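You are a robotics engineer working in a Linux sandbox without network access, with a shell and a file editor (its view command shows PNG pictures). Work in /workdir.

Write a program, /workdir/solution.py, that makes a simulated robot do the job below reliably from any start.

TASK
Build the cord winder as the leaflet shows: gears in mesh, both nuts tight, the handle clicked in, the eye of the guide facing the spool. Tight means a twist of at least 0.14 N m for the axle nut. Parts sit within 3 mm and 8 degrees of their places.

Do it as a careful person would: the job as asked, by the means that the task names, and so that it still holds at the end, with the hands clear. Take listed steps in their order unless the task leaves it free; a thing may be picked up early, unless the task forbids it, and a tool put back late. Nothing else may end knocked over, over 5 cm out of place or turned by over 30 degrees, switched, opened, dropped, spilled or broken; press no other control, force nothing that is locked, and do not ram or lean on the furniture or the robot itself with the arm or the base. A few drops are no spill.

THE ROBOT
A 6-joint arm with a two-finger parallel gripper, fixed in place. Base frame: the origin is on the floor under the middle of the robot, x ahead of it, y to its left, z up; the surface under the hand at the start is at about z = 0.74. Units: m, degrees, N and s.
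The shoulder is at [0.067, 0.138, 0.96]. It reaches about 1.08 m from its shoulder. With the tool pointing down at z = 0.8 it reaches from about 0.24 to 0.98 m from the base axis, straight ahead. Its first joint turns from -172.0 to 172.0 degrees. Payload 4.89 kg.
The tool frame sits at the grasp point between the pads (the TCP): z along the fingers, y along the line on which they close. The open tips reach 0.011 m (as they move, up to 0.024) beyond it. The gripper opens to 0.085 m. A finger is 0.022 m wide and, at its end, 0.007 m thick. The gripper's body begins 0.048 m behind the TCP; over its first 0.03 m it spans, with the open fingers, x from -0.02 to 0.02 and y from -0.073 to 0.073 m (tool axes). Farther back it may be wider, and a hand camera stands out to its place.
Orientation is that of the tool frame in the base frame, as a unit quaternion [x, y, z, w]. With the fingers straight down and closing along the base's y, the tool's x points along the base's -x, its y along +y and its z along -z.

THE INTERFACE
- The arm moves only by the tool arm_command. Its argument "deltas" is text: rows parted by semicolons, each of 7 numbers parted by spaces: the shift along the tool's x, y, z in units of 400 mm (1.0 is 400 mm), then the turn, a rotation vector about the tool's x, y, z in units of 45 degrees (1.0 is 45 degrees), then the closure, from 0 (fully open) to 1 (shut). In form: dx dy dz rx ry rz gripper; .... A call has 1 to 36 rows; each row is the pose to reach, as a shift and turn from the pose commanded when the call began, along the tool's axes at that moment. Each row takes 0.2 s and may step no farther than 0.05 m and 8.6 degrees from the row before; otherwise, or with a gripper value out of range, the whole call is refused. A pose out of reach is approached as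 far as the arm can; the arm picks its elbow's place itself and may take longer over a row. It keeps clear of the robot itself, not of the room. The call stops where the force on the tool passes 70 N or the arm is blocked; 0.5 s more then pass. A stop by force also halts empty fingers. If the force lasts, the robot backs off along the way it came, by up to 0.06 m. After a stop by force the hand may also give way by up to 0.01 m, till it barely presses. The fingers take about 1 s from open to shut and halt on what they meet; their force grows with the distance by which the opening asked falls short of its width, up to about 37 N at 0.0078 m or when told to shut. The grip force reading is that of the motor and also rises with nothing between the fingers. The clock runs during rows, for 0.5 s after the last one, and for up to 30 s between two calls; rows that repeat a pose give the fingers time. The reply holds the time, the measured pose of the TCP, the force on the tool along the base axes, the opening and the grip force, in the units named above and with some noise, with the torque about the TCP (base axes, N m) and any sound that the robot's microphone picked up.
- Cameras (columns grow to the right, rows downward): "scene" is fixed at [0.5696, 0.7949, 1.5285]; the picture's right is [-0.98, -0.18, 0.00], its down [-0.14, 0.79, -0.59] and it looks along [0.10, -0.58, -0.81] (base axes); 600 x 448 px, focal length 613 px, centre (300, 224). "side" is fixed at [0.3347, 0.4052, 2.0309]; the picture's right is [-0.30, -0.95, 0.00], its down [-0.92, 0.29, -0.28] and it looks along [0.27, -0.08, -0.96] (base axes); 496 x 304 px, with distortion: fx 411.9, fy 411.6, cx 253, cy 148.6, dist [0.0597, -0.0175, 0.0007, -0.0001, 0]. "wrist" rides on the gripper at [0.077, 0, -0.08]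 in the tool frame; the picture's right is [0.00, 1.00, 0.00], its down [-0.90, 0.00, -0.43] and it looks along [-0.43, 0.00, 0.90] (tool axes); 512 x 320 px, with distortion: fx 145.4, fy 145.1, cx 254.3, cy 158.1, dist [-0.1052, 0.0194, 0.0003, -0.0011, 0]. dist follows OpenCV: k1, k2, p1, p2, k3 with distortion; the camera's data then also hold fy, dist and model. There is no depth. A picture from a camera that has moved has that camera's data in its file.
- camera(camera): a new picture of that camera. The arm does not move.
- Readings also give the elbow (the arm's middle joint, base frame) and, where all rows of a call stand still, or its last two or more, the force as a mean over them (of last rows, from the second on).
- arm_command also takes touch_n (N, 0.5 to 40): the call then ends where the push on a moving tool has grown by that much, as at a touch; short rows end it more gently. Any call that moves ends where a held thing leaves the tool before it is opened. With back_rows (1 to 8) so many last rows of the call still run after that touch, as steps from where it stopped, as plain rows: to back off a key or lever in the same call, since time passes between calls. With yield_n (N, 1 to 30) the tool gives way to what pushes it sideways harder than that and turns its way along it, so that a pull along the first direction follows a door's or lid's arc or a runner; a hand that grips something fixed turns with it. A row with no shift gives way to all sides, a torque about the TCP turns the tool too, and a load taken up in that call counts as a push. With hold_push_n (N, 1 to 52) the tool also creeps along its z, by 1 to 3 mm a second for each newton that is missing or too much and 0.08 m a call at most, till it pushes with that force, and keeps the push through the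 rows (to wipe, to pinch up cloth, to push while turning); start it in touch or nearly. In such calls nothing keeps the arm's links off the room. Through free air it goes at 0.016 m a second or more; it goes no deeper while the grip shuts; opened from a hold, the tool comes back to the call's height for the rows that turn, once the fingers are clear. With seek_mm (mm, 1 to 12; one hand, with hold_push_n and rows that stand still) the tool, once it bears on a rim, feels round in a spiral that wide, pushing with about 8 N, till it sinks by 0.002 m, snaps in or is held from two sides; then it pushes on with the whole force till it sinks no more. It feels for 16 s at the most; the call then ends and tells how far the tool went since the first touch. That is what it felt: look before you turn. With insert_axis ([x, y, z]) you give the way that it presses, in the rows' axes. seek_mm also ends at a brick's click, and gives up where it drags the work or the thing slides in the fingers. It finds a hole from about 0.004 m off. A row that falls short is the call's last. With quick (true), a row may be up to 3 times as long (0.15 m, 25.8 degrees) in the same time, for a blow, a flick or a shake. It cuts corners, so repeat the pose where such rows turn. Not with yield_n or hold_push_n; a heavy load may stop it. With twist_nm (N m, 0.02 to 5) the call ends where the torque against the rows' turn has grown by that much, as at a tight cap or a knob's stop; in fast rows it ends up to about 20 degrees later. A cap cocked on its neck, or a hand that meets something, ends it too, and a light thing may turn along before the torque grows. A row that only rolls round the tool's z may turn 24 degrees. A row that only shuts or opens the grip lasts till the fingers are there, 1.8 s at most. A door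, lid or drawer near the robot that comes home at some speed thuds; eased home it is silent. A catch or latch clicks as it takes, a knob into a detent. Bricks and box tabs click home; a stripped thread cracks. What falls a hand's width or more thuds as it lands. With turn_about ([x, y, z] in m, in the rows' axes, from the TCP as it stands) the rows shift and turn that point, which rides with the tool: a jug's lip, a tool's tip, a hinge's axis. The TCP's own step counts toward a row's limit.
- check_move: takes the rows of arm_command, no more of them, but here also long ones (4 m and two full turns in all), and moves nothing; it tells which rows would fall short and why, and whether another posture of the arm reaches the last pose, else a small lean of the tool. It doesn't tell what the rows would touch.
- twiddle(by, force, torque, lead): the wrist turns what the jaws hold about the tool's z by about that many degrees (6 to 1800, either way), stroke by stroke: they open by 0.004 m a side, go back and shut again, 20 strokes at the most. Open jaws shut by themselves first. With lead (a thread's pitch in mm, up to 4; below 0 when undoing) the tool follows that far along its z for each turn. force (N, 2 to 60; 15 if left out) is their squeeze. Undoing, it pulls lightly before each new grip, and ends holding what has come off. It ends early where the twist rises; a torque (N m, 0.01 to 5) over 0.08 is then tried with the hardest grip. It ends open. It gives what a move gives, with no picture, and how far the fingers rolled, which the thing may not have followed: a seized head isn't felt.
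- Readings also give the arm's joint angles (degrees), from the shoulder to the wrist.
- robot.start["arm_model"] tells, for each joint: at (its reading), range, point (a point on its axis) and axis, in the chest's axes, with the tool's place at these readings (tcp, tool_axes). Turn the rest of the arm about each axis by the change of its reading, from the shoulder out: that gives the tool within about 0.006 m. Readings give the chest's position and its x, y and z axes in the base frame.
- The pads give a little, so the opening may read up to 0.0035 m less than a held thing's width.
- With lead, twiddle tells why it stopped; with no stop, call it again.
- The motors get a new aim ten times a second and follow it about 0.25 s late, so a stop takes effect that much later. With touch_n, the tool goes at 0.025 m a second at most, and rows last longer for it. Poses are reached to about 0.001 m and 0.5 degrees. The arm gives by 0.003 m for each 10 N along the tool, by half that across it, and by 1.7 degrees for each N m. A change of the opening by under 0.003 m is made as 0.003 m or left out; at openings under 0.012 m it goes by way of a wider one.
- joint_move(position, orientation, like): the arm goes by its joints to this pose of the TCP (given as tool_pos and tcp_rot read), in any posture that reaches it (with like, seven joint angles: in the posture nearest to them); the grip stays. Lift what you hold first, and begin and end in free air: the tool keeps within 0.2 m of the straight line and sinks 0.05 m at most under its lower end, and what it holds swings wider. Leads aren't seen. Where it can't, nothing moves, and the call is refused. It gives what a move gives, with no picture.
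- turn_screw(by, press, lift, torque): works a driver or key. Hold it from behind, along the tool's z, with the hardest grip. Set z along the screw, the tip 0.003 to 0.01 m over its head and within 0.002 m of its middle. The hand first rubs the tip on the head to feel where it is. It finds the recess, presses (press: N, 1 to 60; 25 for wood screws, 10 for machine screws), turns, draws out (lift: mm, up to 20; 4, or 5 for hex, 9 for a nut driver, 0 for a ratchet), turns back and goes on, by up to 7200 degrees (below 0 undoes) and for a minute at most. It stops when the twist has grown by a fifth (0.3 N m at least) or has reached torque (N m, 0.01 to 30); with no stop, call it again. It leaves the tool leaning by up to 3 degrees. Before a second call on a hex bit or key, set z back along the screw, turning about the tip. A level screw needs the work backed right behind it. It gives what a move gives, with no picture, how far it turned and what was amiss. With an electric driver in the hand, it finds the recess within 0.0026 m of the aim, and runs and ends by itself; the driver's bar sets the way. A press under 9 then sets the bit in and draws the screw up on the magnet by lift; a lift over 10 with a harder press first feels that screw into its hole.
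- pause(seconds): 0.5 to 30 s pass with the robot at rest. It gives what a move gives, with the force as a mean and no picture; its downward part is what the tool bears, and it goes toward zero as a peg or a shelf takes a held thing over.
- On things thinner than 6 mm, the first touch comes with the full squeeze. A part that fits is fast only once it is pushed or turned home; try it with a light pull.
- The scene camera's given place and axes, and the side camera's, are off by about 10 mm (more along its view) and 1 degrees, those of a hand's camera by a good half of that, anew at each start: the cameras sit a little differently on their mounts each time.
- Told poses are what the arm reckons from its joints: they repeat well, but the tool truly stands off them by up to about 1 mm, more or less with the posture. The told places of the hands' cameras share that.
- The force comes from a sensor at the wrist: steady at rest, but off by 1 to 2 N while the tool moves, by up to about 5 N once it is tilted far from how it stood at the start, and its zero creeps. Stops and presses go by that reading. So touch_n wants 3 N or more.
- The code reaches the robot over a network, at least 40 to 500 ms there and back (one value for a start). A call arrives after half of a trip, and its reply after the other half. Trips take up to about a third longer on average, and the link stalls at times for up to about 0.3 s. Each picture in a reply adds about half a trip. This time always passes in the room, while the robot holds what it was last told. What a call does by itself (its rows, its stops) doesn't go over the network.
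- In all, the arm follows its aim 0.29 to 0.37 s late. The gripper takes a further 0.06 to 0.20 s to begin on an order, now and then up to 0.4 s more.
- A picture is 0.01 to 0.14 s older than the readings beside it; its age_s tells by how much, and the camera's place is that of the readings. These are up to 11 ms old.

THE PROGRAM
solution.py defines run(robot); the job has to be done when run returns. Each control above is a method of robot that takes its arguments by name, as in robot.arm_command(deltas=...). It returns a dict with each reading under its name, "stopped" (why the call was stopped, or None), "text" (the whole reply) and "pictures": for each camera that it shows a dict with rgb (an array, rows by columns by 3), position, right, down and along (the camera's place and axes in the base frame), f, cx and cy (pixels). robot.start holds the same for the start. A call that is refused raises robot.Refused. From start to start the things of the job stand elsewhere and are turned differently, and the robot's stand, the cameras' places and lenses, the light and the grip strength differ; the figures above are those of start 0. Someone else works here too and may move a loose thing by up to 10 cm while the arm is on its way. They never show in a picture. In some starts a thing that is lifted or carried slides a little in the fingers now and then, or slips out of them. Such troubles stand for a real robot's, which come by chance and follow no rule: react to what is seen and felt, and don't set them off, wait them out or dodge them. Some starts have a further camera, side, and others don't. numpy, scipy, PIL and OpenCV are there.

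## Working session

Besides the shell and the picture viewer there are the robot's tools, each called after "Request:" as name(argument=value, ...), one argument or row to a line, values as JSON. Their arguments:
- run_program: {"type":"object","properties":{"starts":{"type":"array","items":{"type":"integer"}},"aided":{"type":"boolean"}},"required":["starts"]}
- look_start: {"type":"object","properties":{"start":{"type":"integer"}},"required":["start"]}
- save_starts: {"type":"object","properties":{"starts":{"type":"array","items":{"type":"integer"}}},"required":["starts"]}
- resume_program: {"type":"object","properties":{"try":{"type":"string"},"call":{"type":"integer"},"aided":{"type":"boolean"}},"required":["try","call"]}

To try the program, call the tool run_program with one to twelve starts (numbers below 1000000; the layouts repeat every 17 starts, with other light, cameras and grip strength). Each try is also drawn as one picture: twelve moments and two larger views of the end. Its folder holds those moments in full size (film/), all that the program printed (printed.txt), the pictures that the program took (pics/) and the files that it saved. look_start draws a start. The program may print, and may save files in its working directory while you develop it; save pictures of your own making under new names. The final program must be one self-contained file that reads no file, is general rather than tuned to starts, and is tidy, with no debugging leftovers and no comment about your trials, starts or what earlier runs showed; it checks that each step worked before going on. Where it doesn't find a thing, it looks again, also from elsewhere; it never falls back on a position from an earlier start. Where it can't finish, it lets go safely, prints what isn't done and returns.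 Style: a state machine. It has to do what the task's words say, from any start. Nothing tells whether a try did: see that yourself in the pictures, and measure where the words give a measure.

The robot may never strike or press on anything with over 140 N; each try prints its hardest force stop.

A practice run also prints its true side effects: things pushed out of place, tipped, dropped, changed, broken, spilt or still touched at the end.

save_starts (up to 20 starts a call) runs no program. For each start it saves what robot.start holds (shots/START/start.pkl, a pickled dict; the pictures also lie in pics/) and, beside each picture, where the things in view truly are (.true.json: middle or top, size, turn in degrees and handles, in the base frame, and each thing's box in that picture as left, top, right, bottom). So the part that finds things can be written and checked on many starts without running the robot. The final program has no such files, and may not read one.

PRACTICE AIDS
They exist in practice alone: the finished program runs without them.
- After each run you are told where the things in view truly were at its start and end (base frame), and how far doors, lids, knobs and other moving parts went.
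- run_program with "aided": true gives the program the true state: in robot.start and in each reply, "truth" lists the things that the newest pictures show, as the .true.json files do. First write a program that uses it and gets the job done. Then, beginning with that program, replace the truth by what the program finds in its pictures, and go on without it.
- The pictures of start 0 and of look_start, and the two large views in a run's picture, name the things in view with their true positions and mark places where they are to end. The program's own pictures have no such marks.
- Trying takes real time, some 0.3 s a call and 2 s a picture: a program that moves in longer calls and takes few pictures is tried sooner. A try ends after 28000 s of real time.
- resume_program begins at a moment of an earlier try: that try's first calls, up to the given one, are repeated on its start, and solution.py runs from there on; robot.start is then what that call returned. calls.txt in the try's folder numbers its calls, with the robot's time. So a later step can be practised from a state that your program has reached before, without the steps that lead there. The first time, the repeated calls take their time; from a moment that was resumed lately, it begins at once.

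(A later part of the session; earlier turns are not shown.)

```bash
cd /workdir; cat src/a_head.py src/b_solids.py src/c_models.py src/c_z_hand.py
```

```text
"""Builds the cord winder of the leaflet.

A state machine takes each part through the same states: locate it, pick it up, set it upright if
it lies on its side, mount it, and verify the result. Everything is measured with the wrist camera,
whose mount is calibrated on the winder base, by fitting models of the parts to edges in its pictures.
Lengths are in metres and angles in degrees; shapes are drawn in millimetres.
"""
import collections
import functools
import itertools
from dataclasses import dataclass

import cv2
import numpy as np
from scipy.spatial import cKDTree
from scipy.spatial.transform import Rotation

MM = 0.001
X, Y, Z = np.eye(3)
DOWN = np.diag([-1.0, 1.0, -1.0])


# ---------------------------------------------------------------- geometry

def unit(v):
    return v / (np.linalg.norm(v, axis=-1, keepdims=True) + 1e-12)


def rotation(vector):
    return cv2.Rodrigues(np.array(vector, float))[0]


def turn(axis, degrees):
    return rotation(unit(np.asarray(axis, float)) * np.radians(degrees))


def angle_between(a, b):
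    return np.degrees(np.arccos(np.clip(unit(a) @ unit(b), -1, 1)))


def heading(v):
    return np.degrees(np.arctan2(v[1], v[0]))


def wrap(degrees, period=360.0):
    return (degrees + period / 2) % period - period / 2


class Pose:
    """A rigid placement: position p and axes R."""

    def __init__(self, p=(0, 0, 0), R=np.eye(3)):
        self.p, self.R = np.array(p, float), np.array(R, float)

    def __matmul__(self, other):
        return Pose(self.p + self.R @ other.p, self.R @ other.R)

    def __call__(self, points):
        return np.asarray(points) @ self.R.T + self.p

    def local(self, points):
        return (np.asarray(points) - self.p) @ self.R

    def inverse(self):
        return Pose(-self.p @ self.R, self.R.T)

    def shifted(self, by):
        return Pose(self.p + by, self.R)

    def turned(self, R, about=None):
        about = self.p if about is None else about
        return Pose(about + R @ (self.p - about), R @ self.R)

    def tilted_to(self, tilt, own_pivot):
        """The pose with its axis at this angle from the vertical."""
        return self.turned(turn(np.cross(Z, self.axis + 1e-6 * X), tilt - self.tilt), self(own_pivot))

    def toward(self, other, share):
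        vector = Rotation.from_matrix(other.R @ self.R.T).as_rotvec()
        return Pose(self.p + share * (other.p - self.p), rotation(share * vector) @ self.R)

    def gap(self, other):
        """Distance and angle to another pose."""
        cosine = (np.trace(self.R.T @ other.R) - 1) / 2
        return np.linalg.norm(other.p - self.p), np.degrees(np.arccos(np.clip(cosine, -1, 1)))

    @property
    def axis(self):
        return self.R[:, 2]

    @property
    def tilt(self):
        return angle_between(self.axis, Z)


# ---------------------------------------------------------------- shapes

class Section:
    """A flat region given by an outline and its holes, with a fast inside test."""

    def __init__(self, outlines):
        corners = np.vstack(outlines)
        self.cell = np.ptp(corners, axis=0).max() / 800
        self.origin = corners.min(0) - 2 * self.cell
        self.limit = (np.ptp(corners, axis=0) / self.cell).astype(int) + 4
        self.grid = np.zeros(self.limit[::-1] + 1, np.uint8)
        cv2.fillPoly(self.grid, [self.cells(o) for o in outlines], 1)

    def cells(self, points):
        return np.clip((points - self.origin) / self.cell + 0.5, 0, self.limit).astype(np.int32)

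    def contains(self, points):
        cells = self.cells(points)
        return self.grid[cells[..., 1], cells[..., 0]] > 0


def along(a, b, step):
    """Evenly spaced points on a segment, and its direction at each."""
    count = max(1, round(np.linalg.norm(b - a) / step))
    share = (np.arange(count) + 0.5) / count
    return a + share[:, None] * (b - a), np.tile(unit(b - a), (count, 1))


def around(radius, height, step):
    """Evenly spaced points on a circle about z, and its direction at each."""
    a = np.linspace(0, 2 * np.pi, max(12, round(2 * np.pi * radius / step)), endpoint=False)
    return (np.column_stack([radius * np.cos(a), radius * np.sin(a), np.full(len(a), height)]),
            np.column_stack([-np.sin(a), np.cos(a), np.zeros(len(a))]))


def joined(curves):
    return tuple(np.vstack(column) for column in zip(*curves))


def thinned(points, most):
    return points[np.linspace(0, len(points) - 1, min(most, len(points))).astype(int)]


def sides(outline):
    return zip(outline, np.roll(outline, -1, axis=0))


class Lathe:
    """A turned solid: a (radius, height) outline, counter-clockwise, swept round z."""

    def __init__(self, outline, at=(0, 0, 0), axes=np.eye(3), step=1.5):
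        self.outline, self.step = np.array(outline, float) * MM, step * MM
        self.frame = Pose(np.array(at) * MM, axes)
        self.section = Section([self.outline])
        bends = [angle_between(*pair) for pair in sides(self.outline - np.roll(self.outline, 1, axis=0))]
        self.rims = joined([around(r, z, self.step) for (r, z), bend in zip(self.outline, bends) if r and bend > 30])

    def contains(self, points):
        q = self.frame.local(points)
        return self.section.contains(np.stack([np.hypot(q[..., 0], q[..., 1]), q[..., 2]], -1))

    def edges(self, eye):
        eye = self.frame.local(eye)
        curves = [self.rims]
        for (r0, z0), (r1, z1) in sides(self.outline):
            if z1 - z0 < self.step:
                continue
            cosine = (r0 + (r1 - r0) / (z1 - z0) * (eye[2] - z0)) / (np.hypot(eye[0], eye[1]) + 1e-9)
            for sign in (-1, 1) if abs(cosine) < 1 else ():
                a = np.arctan2(eye[1], eye[0]) + sign * np.arccos(cosine)
                out = np.array([np.cos(a), np.sin(a), 0])
                curves.append(along(r0 * out + z0 * Z, r1 * out + z1 * Z, self.step))
        points, tangents = joined(curves)
        return self.frame(points), tangents @ self.frame.R.T

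    def skin(self, step):
        rings = np.vstack([self.outline] + [along(a, b, step)[0] for a, b in sides(self.outline)])
        return self.frame(np.vstack([around(r, z, step)[0] for r, z in rings]))


class Prism:
    """An outline with holes, drawn out along z."""

    def __init__(self, outlines, bottom, top, at=(0, 0), step=1.5):
        self.outlines = [(np.array(o, float) + at) * MM for o in outlines]
        self.bottom, self.top = bottom * MM, top * MM
        self.section = Section(self.outlines)
        curves = [along(np.r_[a, z], np.r_[b, z], step * MM)
                  for o in self.outlines for a, b in sides(o) for z in (self.bottom, self.top)]
        if len(self.outlines[0]) == 4:
            curves += [along(np.r_[a, self.bottom], np.r_[a, self.top], step * MM) for a in self.outlines[0]]
        self.curves = joined(curves)

    def contains(self, points):
        height = points[..., 2]
        return (height > self.bottom) & (height < self.top) & self.section.contains(points[..., :2])

    def edges(self, eye):
        return self.curves

    def skin(self, step):
        low, high = self.outlines[0].min(0), self.outlines[0].max(0)
        face = np.mgrid[low[0]:high[0]:step, low[1]:high[1]:step].reshape(2, -1).T
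        face = face[self.section.contains(face)]
        wall = np.vstack([along(a, b, step)[0] for o in self.outlines for a, b in sides(o)])
        levels = np.linspace(self.bottom, self.top, int((self.top - self.bottom) / step) + 2)
        layers = [(face, self.bottom), (face, self.top)] + [(wall, z) for z in levels]
        return np.vstack([np.column_stack([xy, np.full(len(xy), z)]) for xy, z in layers])


class Shape:
    """A union of solids."""

    RAY_STEPS = np.r_[0.8, 1.5, np.arange(2.5, 70, 2.5)] * MM

    def __init__(self, *solids, step=1.5):
        self.solids = solids
        self.points = np.vstack([solid.skin(step * MM) for solid in solids])
        self.middle = self.points[:, 2].mean() * Z
        self.radius = np.linalg.norm(self.points - self.middle, axis=1).max()

    def core(self):
        """Some points well inside the shape."""
        points = np.random.default_rng(0).uniform(self.points.min(0), self.points.max(0), (2000, 3))
        return points[self.contains(points[:, None] + np.vstack([X, -X, Y, -Y, Z, -Z]) * MM).all(1)][:50]

    def hull(self):
        """Points on the surface, a few millimetres apart."""
        return np.vstack([solid.skin(self.radius / 5) for solid in self.solids])

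    def contains(self, points):
        return np.any([solid.contains(points) for solid in self.solids], axis=0)

    def hides(self, points, eye):
        rays = points[:, None] + unit(eye - points)[:, None] * self.RAY_STEPS[:, None]
        return self.contains(rays).any(1)

    def edges(self, eye, most=2000):
        """Points and directions of the edges that can be seen from the eye."""
        points, tangents = (thinned(column, most) for column in joined([s.edges(eye) for s in self.solids]))
        aside = unit(np.cross(tangents, eye - points)) * 0.3 * MM
        seen = ~(self.hides(points + aside, eye) & self.hides(points - aside, eye))
        return points[seen], tangents[seen]


class Terrain:
    """The height of whatever stands on the table, on a grid."""

    CELL, COUNT = 0.002, 700

    def __init__(self, middle, heights=None):
        self.middle = middle
        self.heights = np.full((self.COUNT, self.COUNT), middle[2], np.float32) if heights is None else heights

    def cells(self, points):
        cells = np.clip((points[..., :2] - self.middle[:2]) / self.CELL + self.COUNT / 2, 0, self.COUNT - 1)
        return cells[..., 0].astype(int), cells[..., 1].astype(int)

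    def under(self, points):
        return self.heights[self.cells(points)]

    def headroom(self, points):
        """How far a body's points could sink before one of them lands."""
        return (points[..., 2] - self.under(points)).min(-1)

    def hides(self, points, eye):
        rays = points[:, None] + unit(eye - points)[:, None] * np.geomspace(0.002, 0.09, 14)[:, None]
        return self.headroom(rays) < 0

    def adding(self, *bodies):
        heights = self.heights.copy()
        for points in bodies:
            np.maximum.at(heights, self.cells(points), points[:, 2].astype(np.float32))
        return Terrain(self.middle, heights)

    def widened(self, margin):
        spread = cv2.dilate if margin > 0 else cv2.erode
        return Terrain(self.middle, spread(self.heights, disc(abs(margin) / self.CELL)))


def disc(radius):
    steps = np.arange(-round(radius), round(radius) + 1)
    return (np.hypot(steps, steps[:, None]) < radius + 0.5).astype(np.uint8)


def rectangle(length, width):
    return [(sx * length / 2, sy * width / 2) for sx, sy in ((-1, -1), (1, -1), (1, 1), (-1, 1))]


def circle(radius, x=0.0):
    return [(x + radius * np.cos(a), radius * np.sin(a)) for a in np.radians(np.arange(0, 360, 15))]


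def cogs(count, flank):
    """A gear's outline with a tooth along x; flank lists (radius, half width) from root to tip."""
    tooth = [(r, -w, 0) for r, w in flank] + [(r, w, 0) for r, w in flank[::-1]]
    return np.vstack([tooth @ turn(Z, 360 * k / count).T for k in range(count)])[:, :2]


# ---------------------------------------------------------------- the winder
# The base's frame has its origin in the middle of its top, and x toward the guide's socket.
# The board's frame is that of the base in its usual place.

SHORT_AXLE = np.array([-48.0, 0, 0]) * MM
LONG_AXLE = np.array([28.6, 0, 0]) * MM
SOCKET = np.array([92.0, 0, 0]) * MM
HANDLE_STAND = np.array([-275.0, -20, -16]) * MM
GUIDE_STAND = np.array([270.0, 80, -16]) * MM
BOARD_MIDDLE = np.array([0, 40.0, -16]) * MM
BOARD_SIZE = np.array([620.0, 190]) * MM
TABLE_LEVEL = -25 * MM
CRANK_HOLE = np.array([-33.1, 0, 1]) * MM  # in the large gear's frame, where the handle's pin ends


def crank_seat(near):
    """The point of the crank hole's circle that is nearest to a point, both in the base's frame."""
    return SHORT_AXLE + turn(Z, heading(SHORT_AXLE - near)) @ CRANK_HOLE


def axle(at, shoulder):
    return Lathe([(0, 0), (5, 0), (5, shoulder), (2.9, shoulder), (2.9, shoulder + 11), (2, shoulder + 12),
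                  (0, shoulder + 12)], at / MM)


def hub(radius, top):
    return Lathe([(5.2, 10), (radius, 10), (radius, top - 1), (radius - 1, top), (6.2, top), (5.2, top - 1)])


BOARD = Shape(
    Prism([rectangle(619.2, 189.2)], -25, -16, BOARD_MIDDLE[:2] / MM, step=8),
    Prism([rectangle(40, 40), circle(4.8)], -16, -8, HANDLE_STAND[:2] / MM, step=4),
    Prism([rectangle(30, 30), rectangle(14.5, 14.5)], -16, -2, GUIDE_STAND[:2] / MM, step=4))
BASE = Shape(
    Prism([rectangle(229.4, 89.4)], -16, -0.4, step=4),
    Prism([rectangle(20.8, 20.8), rectangle(13.1, 13.1)], -0.4, 16, SOCKET[:2] / MM, step=2),
    axle(SHORT_AXLE, 28.5), axle(LONG_AXLE, 62.5))
FIXTURE = Shape(*BOARD.solids, *BASE.solids, step=10)


@dataclass(eq=False)
class Kind:
    """What is known of a sort of part. Its frame has z along its axis, and the origin in its foot."""

    name: str
    shape: Shape
    colour: tuple           # lowest and highest tone, see View.tone
    width: float            # where it is gripped
    grip_level: float       # how high on its axis it is gripped
    straddle: float         # the opening at which the fingertips land on its top
    blob: float             # radius of the patch of colour that it shows from above
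    rests: tuple = (0, 90)  # tilts at which it can lie on a flat top
    leans: tuple = (15, 30, 45, 68)  # further tilts, where it is propped up
    period: float = 0.0     # the turn after which its outline repeats; 0 for a round part
    reversible: bool = False
    twins: tuple = ()       # other poses with nearly the same outline
    mark: tuple = None      # a point and its colour, which tell those poses apart

    @property
    def height(self):
        return self.shape.points[:, 2].max()

    def nearest_rest(self, pose):
        return min(self.rests, key=lambda tilt: abs(tilt - pose.tilt))

    def reversed(self, pose):
        return pose.turned(turn(pose.R[:, 0], 180), pose(self.shape.middle))


BRASS = (-0.1, -3, -3), (0.42, -0.38, 3)
STEEL = (-0.11, -0.07, -0.5), (0.07, 0.16, 3)
SHADE = (-3, -3, -4), (3, 3, -0.15)

LARGE_GEAR = Kind(
    "large gear",
    Shape(Prism([cogs(26, [(47.6, 3.5), (51.5, 2.8), (55.3, 1.3)]), circle(4.05, CRANK_HOLE[0] / MM), circle(5.2)],
                0, 10, step=3), hub(12, 28)),
    ((-0.06, -0.32, -0.3), (0.08, -0.11, 3)), 0.024, 0.021, 0.013, 0.042, rests=(0,), leans=(12, 25, 40), period=360 / 26,
    twins=tuple(Pose(R=turn(Z, k * 360 / 26)) for k in range(1, 26)), mark=(CRANK_HOLE + 0.009 * Z, SHADE))
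SMALL_GEAR = Kind(
    "small gear",
    Shape(Prism([cogs(12, [(19.5, 3.5), (23.5, 2.8), (27.2, 1.3)]), circle(5.2)], 0, 10, step=2), hub(8.9, 62)),
    ((0.48, -0.45, -3), (3, 0.15, 3)), 0.018, 0.048, 0.011, 0.019, rests=(0, 109), leans=(15, 30, 78, 94, 124, 140),
    period=360 / 12)
SPOOL = Kind(
    "spool",
    Shape(Lathe([(9.4, 0.3), (27, 0.3), (27, 3), (14, 3), (14, 45), (27, 45), (27, 47.7), (9.4, 47.7)], step=2)),
    ((-3, 0.17, -3), (-0.14, 3, 3)), 0.054, 0.0463, 0.028, 0.024, reversible=True)
NUT = Kind(
    "nut", Shape(Lathe([(3.1, 0.4), (12.8, 0.4), (12.8, 11.6), (3.1, 11.6)])),
    BRASS, 0.026, 0.007, 0.013, 0.011, reversible=True)
HANDLE = Kind(
    "handle", Shape(Lathe([(0, 0), (3.8, 0), (3.9, 9), (7, 9), (8.4, 21), (8.4, 43), (5.5, 49), (0, 49)])),
    ((-0.11, -0.06, -3), (0.08, 0.16, -0.2)), 0.017, 0.032, 0, 0.011, leans=(70, 110),
    twins=(Pose(0.058 * Z, turn(X, 180)),), mark=(0.004 * Z, STEEL))
GUIDE = Kind(
    "guide",
    Shape(Prism([rectangle(11.7, 11.7)], 0, 45),
          Lathe([(7, -1), (10.1, -1), (10.1, 1), (7, 1)], (0, 0, 54), turn(Y, 90), step=3)),
    BRASS, 0.012, 0.033, 0, 0.010, leans=(72, 108), period=180)


# ---------------------------------------------------------------- the hand's outline

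FULL_OPENING = 0.085
CAMERA_PLACE = np.array([0.077, 0, -0.08])


def tip_reach(opening):
    """How far the fingertips reach beyond the TCP."""
    return np.interp(opening, [0.021, 0.042, 0.064, 0.085], [0.0236, 0.0216, 0.0176, 0.0105])


def finger_boxes(opening):
    """Opposite corners of boxes, in the tool frame, that enclose the fingers and the palm."""
    half, tip = opening / 2 / MM, tip_reach(opening) / MM
    finger = np.array([[(-11, half, tip - 20), (11, half + 8, tip)],
                       [(-11, half, tip - 37), (11, half + 13, tip - 20)],
                       [(-14, half, tip - 65), (14, half + 31, tip - 37)],
                       [(-20, min(half, half / 2 + 10), tip - 60), (20, half + 14, tip - 38)],
                       [(-20, min(half, 12), -90), (20, max(62, half + 31), tip - 60)],
                       [(-38, 0, -160), (38, 45, -63)]]) * MM
    return np.vstack([finger, finger * [1, -1, 1]])


WRIST_BOXES = np.array([[(30, -30, -140), (120, 30, -64)],      # the camera
                        [(-80, -35, -145), (-30, 35, -85)],     # the housing across from it
                        [(-50, -50, -300), (50, 50, -140)]]) * MM


def box_skin(box, step):
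    """Points on the faces of a box."""
    counts = np.ceil(np.abs(box[1] - box[0]) / step).astype(int)
    share = np.indices(counts + 1).reshape(3, -1).T / counts
    return box[0] + share[np.any(share % 1 == 0, axis=1)] * (box[1] - box[0])


FOREARM = box_skin(np.array([(-60, -185, -290), (145, 60, -197)]) * MM, 0.03)  # does not turn with the last joint


@functools.lru_cache(maxsize=None)
def hand_skin(opening):
    """Points on the hand, in the tool frame; they lie closest at the fingertips."""
    boxes = np.vstack([finger_boxes(opening), WRIST_BOXES])
    return np.vstack([box_skin(box, np.interp(box[1, 2], [-0.06, 0.01], [0.016, 0.004])) for box in boxes])
```

```bash
cd /workdir; cat src/d_view.py src/e_fit.py src/f_bench.py
```

```text
# ---------------------------------------------------------------- pictures

class View:
    """A picture with its camera's model; mount and cast correct the camera's told place and its colours."""

    def __init__(self, picture, tool, opening, mount, cast):
        self.picture, self.tool, self.opening, self.cast, self.masks = picture, tool, opening, cast, {}
        self.smooth = cv2.GaussianBlur(np.asarray(picture["rgb"], np.float32), (0, 0), 0.7)
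        axes = np.column_stack([picture["right"], picture["down"], picture["along"]])
        self.told = Pose(picture["position"], Rotation.from_matrix(axes).as_matrix())
        self.pose = self.told @ mount
        self.focal = np.array([picture["f"], picture.get("fy", picture["f"])])
        self.centre = np.array([picture["cx"], picture["cy"]]) - 0.5
        self.dist = np.array(picture.get("dist", np.zeros(5)), float)
        self.size = np.array(self.smooth.shape[1::-1])
        self.blocked = np.zeros(self.smooth.shape[:2], np.uint8)  # the pixels behind the fingers
        for box in finger_boxes(opening):
            outline = cv2.convexHull(self.project(tool(box_skin(box, 0.012))).round().astype(np.int32))
            cv2.polylines(cv2.fillConvexPoly(self.blocked, outline, 1), [outline], True, 1, 2)

    def project(self, points):
        q = self.pose.local(points)
        depth = np.maximum(q[..., 2], 0.3 * np.hypot(q[..., 0], q[..., 1]) + 1e-6)
        x, y = q[..., 0] / depth, q[..., 1] / depth
        r = x * x + y * y
        k1, k2, p1, p2, k3 = self.dist
        gain = 1 + r * (k1 + r * (k2 + r * k3))
        return np.stack([x * gain + 2 * p1 * x * y + p2 * (r + 2 * x * x),
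                         y * gain + 2 * p2 * x * y + p1 * (r + 2 * y * y)], -1) * self.focal + self.centre

    def shows(self, pixels):
        inside = np.all((pixels > 2) & (pixels < self.size - 3), axis=-1)
        return inside & (self.read(self.blocked, pixels) == 0)

    def sees(self, points, terrain=None):
        shown = self.shows(self.project(points))
        return shown if terrain is None else shown & ~terrain.hides(points, self.pose.p)

    def read(self, image, pixels):
        columns, rows = (np.clip(pixels[..., k] + 0.5, 0, self.size[k] - 1).astype(int) for k in (0, 1))
        return image[rows, columns]

    def tone(self, pixels):
        """The logarithms of red over green, of blue over green, and of green."""
        return np.log(self.read(self.smooth, pixels) + 6) @ [[1, 0, 0], [-1, -1, 1], [0, 1, 0]] - self.cast

    def likeness(self, pixels, colour):
        """From 0 to 1, how surely the pixels have this colour; glare may hide any pale one."""
        if colour not in self.masks:
            tone, (low, high) = self.tone(np.indices(self.size).T), colour
            depth = (np.minimum(tone - low, high - tone) / [0.06, 0.08, 0.3]).min(-1)
            glare = np.interp(self.smooth[..., :2].min(-1), [232, 250], [0, 0.7]) * (low[0] < 0 < min(high[::2]))
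            self.masks[colour] = np.uint8(255 * np.clip(depth + 0.5, glare, 1))
        return self.read(self.masks[colour], pixels) / 255

    def grain(self):
        """Per pixel, the direction of a nearby edge as a vector at twice its angle, longer if it is clear."""
        level = np.log(self.smooth + 20)
        dx, dy = (cv2.Sobel(level, -1, *order, scale=1 / 8) for order in ((1, 0), (0, 1)))
        xx, yy, xy = (cv2.GaussianBlur(product.sum(2), (0, 0), 0.6) for product in (dx * dx, dy * dy, dx * dy))
        scale = 0.5 * (xx + yy) + cv2.GaussianBlur(xx + yy, (0, 0), 2.0) + 0.03 ** 2
        return (np.dstack([yy - xx, -2 * xy]) / scale[..., None]).astype(np.float16)

    def find_edges(self, points, tangents, reach):
        """Looks across each model edge for up to three edges of the picture. Returns their offsets
        in pixels, their strengths from 0 to 1, and how the offset changes with the point's place."""
        pixels = self.project(points)
        slopes = np.stack([self.project(points + 1e-5 * axis) - pixels for axis in (X, Y, Z)], -1) / 1e-5
        across = unit(np.einsum("nij,nj->ni", slopes, tangents))[:, ::-1] * [1, -1]
        steps = np.arange(-reach - 1, reach + 1.01, 0.5)
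        spots = (pixels[:, None] + steps[:, None] * across[:, None]).astype(np.float32)
        profile = cv2.remap(self.smooth, spots, None, cv2.INTER_CUBIC, borderMode=cv2.BORDER_REPLICATE)
        change = np.linalg.norm(profile[:, 2:] - profile[:, :-2], axis=2)
        before, here, after = change[:, :-2], change[:, 1:-1], change[:, 2:]
        offsets = steps[2:-2] + np.clip(0.25 * (before - after) / np.minimum(before - 2 * here + after, -1e-6), -1, 1)
        contrast = here * ((here >= before) & (here > after))
        best = np.arange(len(points))[:, None], np.argsort(-contrast, axis=1)[:, :3]
        return offsets[best], 1 - 1 / (1 + (contrast[best] / 12) ** 2), np.einsum("ni,nij->nj", across, slopes)


# ---------------------------------------------------------------- fitting shapes to pictures

def seen_edges(view, shape, pose, terrain=None, most=2000):
    """The shape's edges in the base frame, without those that the hand or the terrain hides."""
    points, tangents = shape.edges(pose.local(view.pose.p), most)
    points, tangents = pose(points), tangents @ pose.R.T
    seen = view.sees(points, terrain)
    return points[seen], tangents[seen]


def settle(jacobian, offsets, strength, reach, stiffness, strain):
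    """The step that lays model edges on picture edges, against springs that are strained so far.
    Also returns the share of the model's edges that then lie on one."""
    step = np.zeros(len(strain))
    for spread in np.geomspace(reach / 2, max(reach / 8, 0.45), 10):
        likeness = strength * np.exp(-0.5 * ((offsets - (jacobian @ step)[:, None]) / spread) ** 2)
        weights = strength * likeness / (likeness.sum(1, keepdims=True) + 0.15) / spread ** 2
        step = np.linalg.solve(jacobian.T * weights.sum(1) @ jacobian + np.diag(stiffness),
                               jacobian.T @ (weights * offsets).sum(1) - stiffness * strain)
    return step, likeness.max(1).mean()


def calibrate(views, base, mount, reaches):
    """Fits the base's pose and the camera's mount together to the fixture's edges."""
    stiffness = np.repeat([0.1, 0.002, 0.004], [4, 3, 3]) ** -2
    for reach in reaches:
        matches = []
        for view in views:
            view.pose = view.told @ mount
            points, tangents = seen_edges(view, FIXTURE, base)
            offsets, strength, slopes = view.find_edges(points, tangents, reach)
            jacobian = np.column_stack([slopes, np.cross(points - base.p, slopes)[:, 2], -slopes @ view.pose.R,
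                                        -np.cross(points - view.pose.p, slopes) @ view.pose.R])
            matches.append((jacobian, offsets, strength))
        strain = np.r_[np.zeros(4), mount.p, Rotation.from_matrix(mount.R).as_rotvec()]
        step, quality = settle(*joined(matches), reach, stiffness, strain)
        base = base.turned(rotation(step[3] * Z)).shifted(step[:3])
        mount = mount @ Pose(step[4:7], rotation(step[7:]))
    for view in views:
        view.pose = view.told @ mount
    return base, mount, quality


def refine(views, shape, prior, play, terrain, reaches=(4, 2, 2), axes=np.eye(3)):
    """Fits a shape's pose to its edges. Play is how far it may be from the prior: three shifts
    in mm and three turns in degrees, on the given axes. Returns the pose and the fit's quality."""
    stiffness = 16 / (np.r_[np.multiply(play[:3], MM), np.radians(play[3:])] + 1e-6) ** 2
    pose, quality = prior, 0.0
    for reach in reaches:
        middle, matches = pose(shape.middle), []
        for view in views:
            points, tangents = seen_edges(view, shape, pose, terrain)
            if len(points) > 12:
                offsets, strength, slopes = view.find_edges(points, tangents, reach)
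                jacobian = np.hstack([slopes @ axes, np.cross(points - middle, slopes) @ axes])
                matches.append((jacobian, offsets, strength))
        if not matches:
            return prior, 0.0
        turned = Rotation.from_matrix(pose.R @ prior.R.T).as_rotvec()
        strain = np.r_[(middle - prior(shape.middle)) @ axes, turned @ axes]
        step, quality = settle(*joined(matches), reach, stiffness, strain)
        pose = pose.turned(rotation(axes @ step[3:]), middle).shifted(axes @ step[:3])
    return pose, quality


def agreement(views, kind, pose, terrain, shifts=np.zeros((1, 3))):
    """For each shift of the pose, how well the pictures show the part's edges and its colour there."""
    edges, colours, expected = [], [np.zeros((len(shifts), 4))], 0
    middle, body = pose(kind.shape.middle), pose(kind.shape.core)
    for view in views:
        slide = (view.project(middle + shifts) - view.project(middle))[:, None]
        points, tangents = kind.shape.edges(pose.local(view.pose.p), most=230)
        seen = view.sees(pose(points), terrain)
        expected += len(seen)
        pixels = view.project(pose(points[seen]))
        cosine, sine = unit(view.project(pose(points[seen] + 1e-4 * tangents[seen])) - pixels).T
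        grain = view.read(view.grain, pixels + slide)
        aligned = grain[..., 0] * (cosine ** 2 - sine ** 2) + grain[..., 1] * 2 * cosine * sine
        left, right = (view.likeness(pixels + side * np.c_[sine, -cosine] + slide, kind.colour) for side in (-2, 2))
        edges.append(0.7 * aligned + 0.5 * np.abs(left - right))
        colours.append(view.likeness(view.project(body[view.sees(body, terrain)]) + slide, kind.colour))
    edges, colours = np.hstack(edges), np.hstack(colours)
    return edges.sum(1) / max(edges.shape[1], 0.7 * expected) * np.interp(colours.mean(1), [0, 0.4], [0.3, 1])


def attitudes(kind, tilts):
    """Orientations with these tilts, close enough together for a fit to start from."""
    for tilt in tilts:
        directions = np.arange(0, 360, 360 if tilt == 0 else 30 if tilt < 50 else 15)
        count = 1 if not kind.period else 2 if tilt else max(3, int(kind.period / 20))
        for direction, spin in itertools.product(directions, np.arange(count) * kind.period / count):
            yield turn(Z, direction) @ turn(Y, tilt) @ turn(Z, spin)


def search(views, kind, spot, tilts, terrain, ground):
    """The pose on the ground near a spot in which a part best explains the pictures, and its agreement."""
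    shape, trials = kind.shape, []
    span = 4 if shape.radius < 0.02 else 7
    places = np.mgrid[-span:span + 1, -span:span + 1, 0:1].reshape(3, -1).T * 0.003 + spot * [1, 1, 0]
    for R in attitudes(kind, tilts):
        middles = places - ground.headroom(places[:, None] + (shape.hull - shape.middle) @ R.T)[:, None] * Z
        usual = np.r_[spot[:2], middles[:, 2].min() + 0.003]
        scores = agreement(views, kind, Pose(usual - R @ shape.middle, R), terrain, middles - usual)
        scores[middles[:, 2] > usual[2] + 0.05] = 0
        trials.append((scores.max(), Pose(middles[scores.argmax()] - R @ shape.middle, R)))
    trials.sort(key=lambda trial: -trial[0])
    return max((follow(views, kind, pose, terrain) for _, pose in trials[:4]), key=lambda fit: fit[1])


def follow(views, kind, pose, terrain, lean=12):
    """Corrects a nearly right pose of a resting part; returns it with its agreement with the pictures."""

    def merit(twin):
        marks = [view.likeness(view.project(twin(kind.mark[0])), kind.mark[1]) for view in views]
        return agreement(views, kind, twin, terrain)[0] + 0.1 * np.mean(marks) - abs(twin.tilt - pose.tilt) // 45

    pose, _ = refine(views, kind.shape, pose, (4, 4, 2, lean, lean, 12), terrain, (4, 2))
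    if kind.twins:
        pose = max([pose] + [pose @ twin for twin in kind.twins], key=merit)
    if kind.reversible and pose.tilt > 90:
        pose = kind.reversed(pose)
    rest = kind.nearest_rest(pose)
    if np.radians(abs(pose.tilt - rest)) * kind.blob < 0.0016:
        pose, lean = pose.tilted_to(rest, kind.shape.middle), 0
    pose, _ = refine(views, kind.shape, pose, (4, 4, 2, lean, lean, 12), terrain, (2, 2))
    return pose, agreement(views, kind, pose, terrain)[0]


def follow_upright(views, kind, pose, terrain, rises=(0,)):
    """Like follow, for a part that stands in its place, but may be turned or raised."""
    spins = np.arange(3) * kind.period / 3 if 0 < kind.period < 90 else (0,)
    return max((follow(views, kind, pose.turned(turn(Z, spin)).shifted(rise * Z), terrain, lean=0)
                for spin in spins for rise in rises), key=lambda fit: fit[1])


def follow_held(view, kind, pose, terrain, ways):
    """Like follow, for a part that may have slid between the pads, one of these ways. A single picture
    shows no slide along the line of sight, and another counts only if it fits clearly better."""
    closing, sight = view.tool.R[:, 1], pose(kind.shape.middle) - view.pose.p

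    def slid(way, by):
        across = unit(np.cross(closing, way))
        axes = np.column_stack([across, closing, np.cross(across, closing)])
        play = (0.4, 0.6, 2.5 if by else 0.4, 0.5, 0.7, 1.5)
        fit, _ = refine([view], kind.shape, pose.shifted(by * MM * axes[:, 2]), play, terrain, axes=axes)
        return Pose(fit.p, pose.R), agreement([view], kind, fit, terrain)[0] - by / 300

    fits = [slid(-Z, 0)] + [slid(way, by) for way in ways if angle_between(way, sight) > 20 for by in range(3, 22, 4)]
    seen, score = max(fits, key=lambda fit: fit[1])
    return seen if score > fits[0][1] + 0.08 and pose.gap(seen)[0] > 0.002 else pose, score


def ground_plan(views, points, colour):
    """For each view and each point, how surely it shows the colour, and whether it is in the picture."""
    pixels = [view.project(points) for view in views]
    shown = np.array([view.shows(spots) for view, spots in zip(views, pixels)])
    return np.array([view.likeness(spots, colour) for view, spots in zip(views, pixels)]) * shown, shown


def colour_cast(views, base):
    """How the camera's tones differ from the usual ones, judged by the green base and the wooden board."""
    green = [(x, y, 0) for x in np.arange(-0.1, 0.07, 0.005) for y in (-0.03, 0.03)]
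    wood = [(x, y, BOARD_MIDDLE[2]) for x in np.arange(-0.25, 0.25, 0.01) for y in (0.055, 0.09, 0.125)]
    return (usual_tone(views, base(green)) + usual_tone(views, base(wood))) / 2 - [-0.10, -0.175, 0]


def usual_tone(views, points):
    return np.median(np.vstack([view.tone(view.project(points[view.sees(points)])) for view in views]), axis=0)


def find_base(view, table):
    """A rough pose of the base, as a green oblong on a wooden board, and how well that matches."""
    cell = 0.006
    grid = np.mgrid[-110:111, -110:111].transpose(1, 2, 0) * cell + view.pose.p[:2] + [0.15, 0]
    pixels = view.project(np.dstack([grid, np.full(grid.shape[:2], table - TABLE_LEVEL / 2)]))
    warmth = np.clip(view.tone(pixels)[..., 0], -0.45, 0.25)
    warmth = np.where(view.shows(pixels), warmth, -0.15).astype(np.float32)
    patch = np.mgrid[-60:61, -60:61].transpose(1, 2, 0) * cell
    best = (-1.0, None)
    for angle in range(0, 360, 3):
        q = patch @ turn(Z, angle)[:2, :2]
        outside = (np.abs(q - BOARD_MIDDLE[:2]) - BOARD_SIZE / 2).max(-1)
        green = np.all(np.abs(q) < [0.115, 0.045], axis=-1)
        wood, rim = (outside < 0) & ~green, (outside > 0) & (outside < 0.03)
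        pattern = wood / wood.sum() - green / green.sum() / 2 - rim / rim.sum() / 2
        match = cv2.matchTemplate(warmth, pattern.astype(np.float32), cv2.TM_CCORR)
        i, j = np.unravel_index(match.argmax(), match.shape)
        if match[i, j] > best[0]:
            best = (match[i, j], Pose([*grid[i + 60, j + 60], table - TABLE_LEVEL], turn(Z, angle)))
    return best


# ---------------------------------------------------------------- what is known of the workplace

CONVINCING = 0.3  # the agreement with the pictures from which a part counts as seen


@dataclass(eq=False)
class Part:
    """One part, and how far the work on it has come."""

    name: str
    kind: Kind
    seat: np.ndarray          # where its foot belongs, in the base's frame
    entry: float              # how far above the seat its foot meets the axle or the hole
    travel: float = 0.0       # how far above the seat it rests until it is fastened
    stand: np.ndarray = None  # where the board has a holder for it
    pose: Pose = None         # None while it is not known where it is
    top: np.ndarray = None    # where its top points, if it looks the same at both ends and that is known by feel
    fastened: bool = False
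    done: bool = False

    @property
    def middle(self):
        return self.pose(self.kind.shape.middle)

    def ways(self):
        """The poses that it may be taken to have: as measured, or end for end."""
        ways = [self.pose, self.kind.reversed(self.pose)] if self.kind.reversible else [self.pose]
        known = [way for way in ways if self.top is not None and way.axis @ self.top > 0.5]
        return known or [way for way in ways if way is self.pose or way.tilt < 120]


class Bench:
    """The fixture, the leaflet, the parts, and whatever else stands on the table."""

    def __init__(self, base, parts):
        self.board, self.base, self.parts = base, base, parts
        self.fixed = Terrain(base(TABLE_LEVEL * Z)).adding(base(BOARD.points))

    def bodies(self, without):
        return [part.pose(part.kind.shape.points) for part in self.parts if part.pose and part is not without]

    def lookalikes(self, part):
        return [other for other in self.parts
                if other.pose and other is not part and other.kind.colour == part.kind.colour]

    def terrain(self, without=None):
        return self.fixed.adding(self.base(BASE.points), *self.bodies(without))

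    def fit_base(self, views, span=0):
        """The pose of the loose base, sought up to span steps away; None if it is not seen."""
        terrain, steps = self.fixed.adding(*self.bodies(None)), range(-span, span + 1)
        guesses = [self.base @ Pose((0.04 * i, 0.04 * j, 0), turn(Z, 20 * k))
                   for i, j, k in itertools.product(steps, repeat=3) if abs(k) < 2]
        reaches = (16, 16, 8, 4, 2) if span else (8, 4, 2)
        base, quality = max((refine(views, BASE, guess, (40, 40, 0, 0, 0, 20), terrain, reaches) for guess in guesses),
                            key=lambda fit: fit[1])
        return base if quality > CONVINCING else None

    def track_base(self, views, span=0):
        """Follows the base, with all that is mounted on it. Returns whether it is seen."""
        base = self.fit_base(views, span)
        if base and max(np.linalg.norm(base(seat) - self.base(seat)) for seat in (SHORT_AXLE, SOCKET)) > 0.0012:
            for part in self.parts:
                if part.done:
                    part.pose = base @ self.base.inverse() @ part.pose
            self.base = base
        return bool(base)

    def footprint(self, points, margin=0.0):
        return self.fixed.adding(points + Z).widened(margin).heights > self.board.p[2] + 0.5

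    def grid(self, cell, length, width):
        """Points on the table, in rows and columns about the board's middle."""
        plan = np.mgrid[-length / 2:length / 2:cell, -width / 2:width / 2:cell, 0:1].transpose(1, 2, 3, 0)[:, :, 0]
        return self.board(plan + BOARD_MIDDLE * [1, 1, 0] + TABLE_LEVEL * Z)

    def map_surroundings(self, views):
        """Finds the leaflet, which leans back from a foot behind the board, and marks as clutter
        every other wide place beside the board where no picture shows the bare table."""
        cell = 0.004
        grid = self.grid(cell, 1.3, 0.8)
        beyond = (np.abs(self.board.local(grid) - BOARD_MIDDLE)[..., :2] - BOARD_SIZE / 2).max(-1)
        tone = usual_tone(views, grid[(beyond > 0.015) & (beyond < 0.03)])
        likeness, shown = ground_plan(views, grid, (tuple(tone - [0.1, 0.09, 3]), tuple(tone + [0.09, 0.09, 3])))
        bare = np.max([cv2.blur(layer, (2, 2)) for layer in likeness], axis=0).astype(np.float32)
        leaflet = self.find_leaflet(grid, bare, cell)
        covered = (bare < 0.5) & shown.any(0) & (beyond > 0.005)
        if leaflet:
            sheet = np.mgrid[-0.225:0.225:0.0013, 0:0.28:0.0013].reshape(2, -1).T
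            self.fixed = self.fixed.adding(leaflet(np.c_[sheet, 2 * (0.14 - np.abs(sheet[:, 1] - 0.14))]))
            self.leaflet = self.footprint(leaflet(np.c_[sheet, np.zeros(len(sheet))]))
            covered &= np.any(np.abs(leaflet.local(grid) - 0.14 * Y) > [0.24, 0.16, 1], axis=-1)
        covered = cv2.morphologyEx(covered.astype(np.uint8), cv2.MORPH_OPEN, disc(0.032 / cell))
        self.clutter = self.footprint(grid[covered > 0], 0.012)

    def find_leaflet(self, grid, bare, cell):
        """The middle of the leaflet's foot, with y pointing behind it; None if there is no such foot."""
        patch = np.mgrid[-60:61, -35:36].transpose(1, 2, 0) * cell
        behind = self.board.local(grid[60:-60, 35:-35])
        best = (0.5, None)
        for angle in range(-30, 31):
            x, y = (patch @ turn(Z, angle)[:2, :2]).transpose(2, 0, 1)
            sheet = (abs(x) < 0.215) & (y > 0) & (y < 0.03)
            table = (abs(x) < 0.24) & (y > -0.012) & (y < 0.03) & ~sheet
            match = cv2.matchTemplate(bare, np.float32(table / table.sum() - sheet / sheet.sum()), cv2.TM_CCORR)
            match *= (behind[..., 1] > 0.135) & (np.abs(behind[..., 0]) < 0.25)
            i, j = np.unravel_index(match.argmax(), match.shape)
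            if match[i, j] > best[0]:
                best = (match[i, j], Pose(grid[i + 60, j + 35], self.board.R @ turn(Z, angle)) @ Pose(cell / 2 * Y))
        return best[1]

    def colour_spots(self, views, part, aloft):
        """The likeliest places for a part, by patches of its colour: low down, or aloft on other parts."""
        cell, kind, terrain = 0.003, part.kind, self.terrain(part)
        grid, low = self.grid(cell, 1.05, 0.6), self.board.p[2] + 0.012
        levels = terrain.widened(0.012).under(grid) if aloft else np.minimum(terrain.under(grid), low)
        grid[..., 2] = levels + 0.008
        cells = self.fixed.cells(grid)
        likeness, shown = ground_plan(views, grid, kind.colour)
        weights = shown / np.array([((grid - view.pose.p) ** 2).sum(-1) ** 2 for view in views])
        evidence = (likeness * weights).sum(0) / (weights.sum(0) + 1)
        for other in self.lookalikes(part):
            evidence[np.linalg.norm((grid - other.middle)[..., :2], axis=-1) < 0.02] = 0
        inner, outer = (cv2.filter2D(evidence, -1, disc(r / cell) / disc(r / cell).sum())
                        for r in (kind.blob, 2 * kind.blob + 0.01))
        merit = (inner - outer) * np.where(self.clutter[cells], 0.3, 1) * ~self.leaflet[cells]
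        merit *= (levels > low) == aloft
        for _ in range(4):
            best = np.unravel_index(merit.argmax(), merit.shape)
            if merit[best] > 0.08:
                yield grid[best]
            merit[np.linalg.norm((grid - grid[best])[..., :2], axis=-1) < kind.blob + 0.012] = 0

    def nearest_views(self, views, spot, terrain):
        seeing = [view for view in views if view.sees(spot + around(0.01, 0.005, 0.01)[0], terrain).mean() > 0.7]
        return sorted(seeing, key=lambda view: np.linalg.norm(view.pose.p - spot))[:3]

    def explain(self, views, part, spot, guess=None):
        """The part's best pose near a spot and its agreement, trying the likeliest attitudes first."""
        kind, terrain = part.kind, self.terrain(part)
        views = self.nearest_views(views, spot, terrain)
        if len(views) < 2:
            return None, 0.0
        if part.stand is not None and np.linalg.norm((self.board(part.stand) - spot)[:2]) < 0.01:
            fit = follow(views, kind, self.board @ Pose(part.stand, turn(Z, 90)), terrain)
            if fit[1] > CONVINCING:
                return fit
        ground = Terrain(terrain.middle, cv2.erode(terrain.heights + self.leaflet, disc(1)))
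        uneven = np.ptp(ground.under(spot + around(kind.shape.radius + 0.005, 0, 0.004)[0])) > 0.003
        fits = [search(views, kind, spot, kind.rests + kind.leans * int(uneven), terrain, ground)]
        pose, score = max(fits + ([follow(views, kind, guess, terrain)] if guess else []), key=lambda fit: fit[1])
        if any(np.linalg.norm(other.middle - pose(kind.shape.middle)) < (0.025 if other.done else 0.012)
               for other in self.lookalikes(part)):
            return None, 0.0
        return pose.shifted(np.clip(-ground.headroom(pose(kind.shape.hull)), 0, 0.002) * Z), score

    def find(self, views, part, avoid=()):
        """Where the pictures show a loose part: where it was, in its holder, or wherever its colour is."""
        if part.pose:
            terrain = self.terrain(part)
            near = self.nearest_views(views, part.middle, terrain)
            pose, score = follow(near, part.kind, part.pose, terrain) if len(near) > 1 else (None, 0.0)
            if score > 1.4 * CONVINCING:
                return pose
        holder = [] if part.stand is None else [self.board(part.stand + part.kind.shape.middle)]
        best = (None, CONVINCING)
        for spot in itertools.chain(holder, *(self.colour_spots(views, part, aloft) for aloft in (False, True))):
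            pose, score = self.explain(views, part, spot)
            doubts = sum(np.linalg.norm((spot - place)[:2]) < 0.025 for place in avoid)
            score *= 0.7 ** (doubts + self.clutter[self.fixed.cells(spot)])
            best = max(best, (pose, score), key=lambda fit: fit[1])
            if best[1] > (1.3 if part.kind.blob > 0.015 else 2) * CONVINCING:
                break
        return best[0]

    def has_moved(self, views, part):
        """Whether pictures that show the part's place show something else there."""
        terrain = self.terrain(part)
        near = self.nearest_views(views, part.middle, terrain)
        return bool(near) and agreement(near, part.kind, part.pose, terrain)[0] < CONVINCING / 3

    def free_spots(self, part, near):
        """Level places with room all round to lay a part on, the nearest first."""
        terrain, cell = self.terrain(part), 0.004
        grid = self.grid(cell, 0.7, 0.5)
        grid[..., 2] = terrain.under(grid)
        level = cv2.morphologyEx(grid[..., 2], cv2.MORPH_GRADIENT, disc(1)) < 0.002
        room = cv2.distanceTransform(np.uint8(level & ~self.clutter[terrain.cells(grid)]), cv2.DIST_L2, 5) * cell
        merit = 20 * np.minimum(room, 0.06) - np.linalg.norm(grid - near, axis=-1)
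        merit -= 5 * np.maximum(np.linalg.norm((grid - SHOULDER)[..., :2], axis=-1), 0.75)
        for _ in range(4):
            spot = grid[np.unravel_index(merit.argmax(), merit.shape)]
            merit[np.linalg.norm(grid - spot, axis=-1) < 0.1] = -np.inf
            yield spot
```

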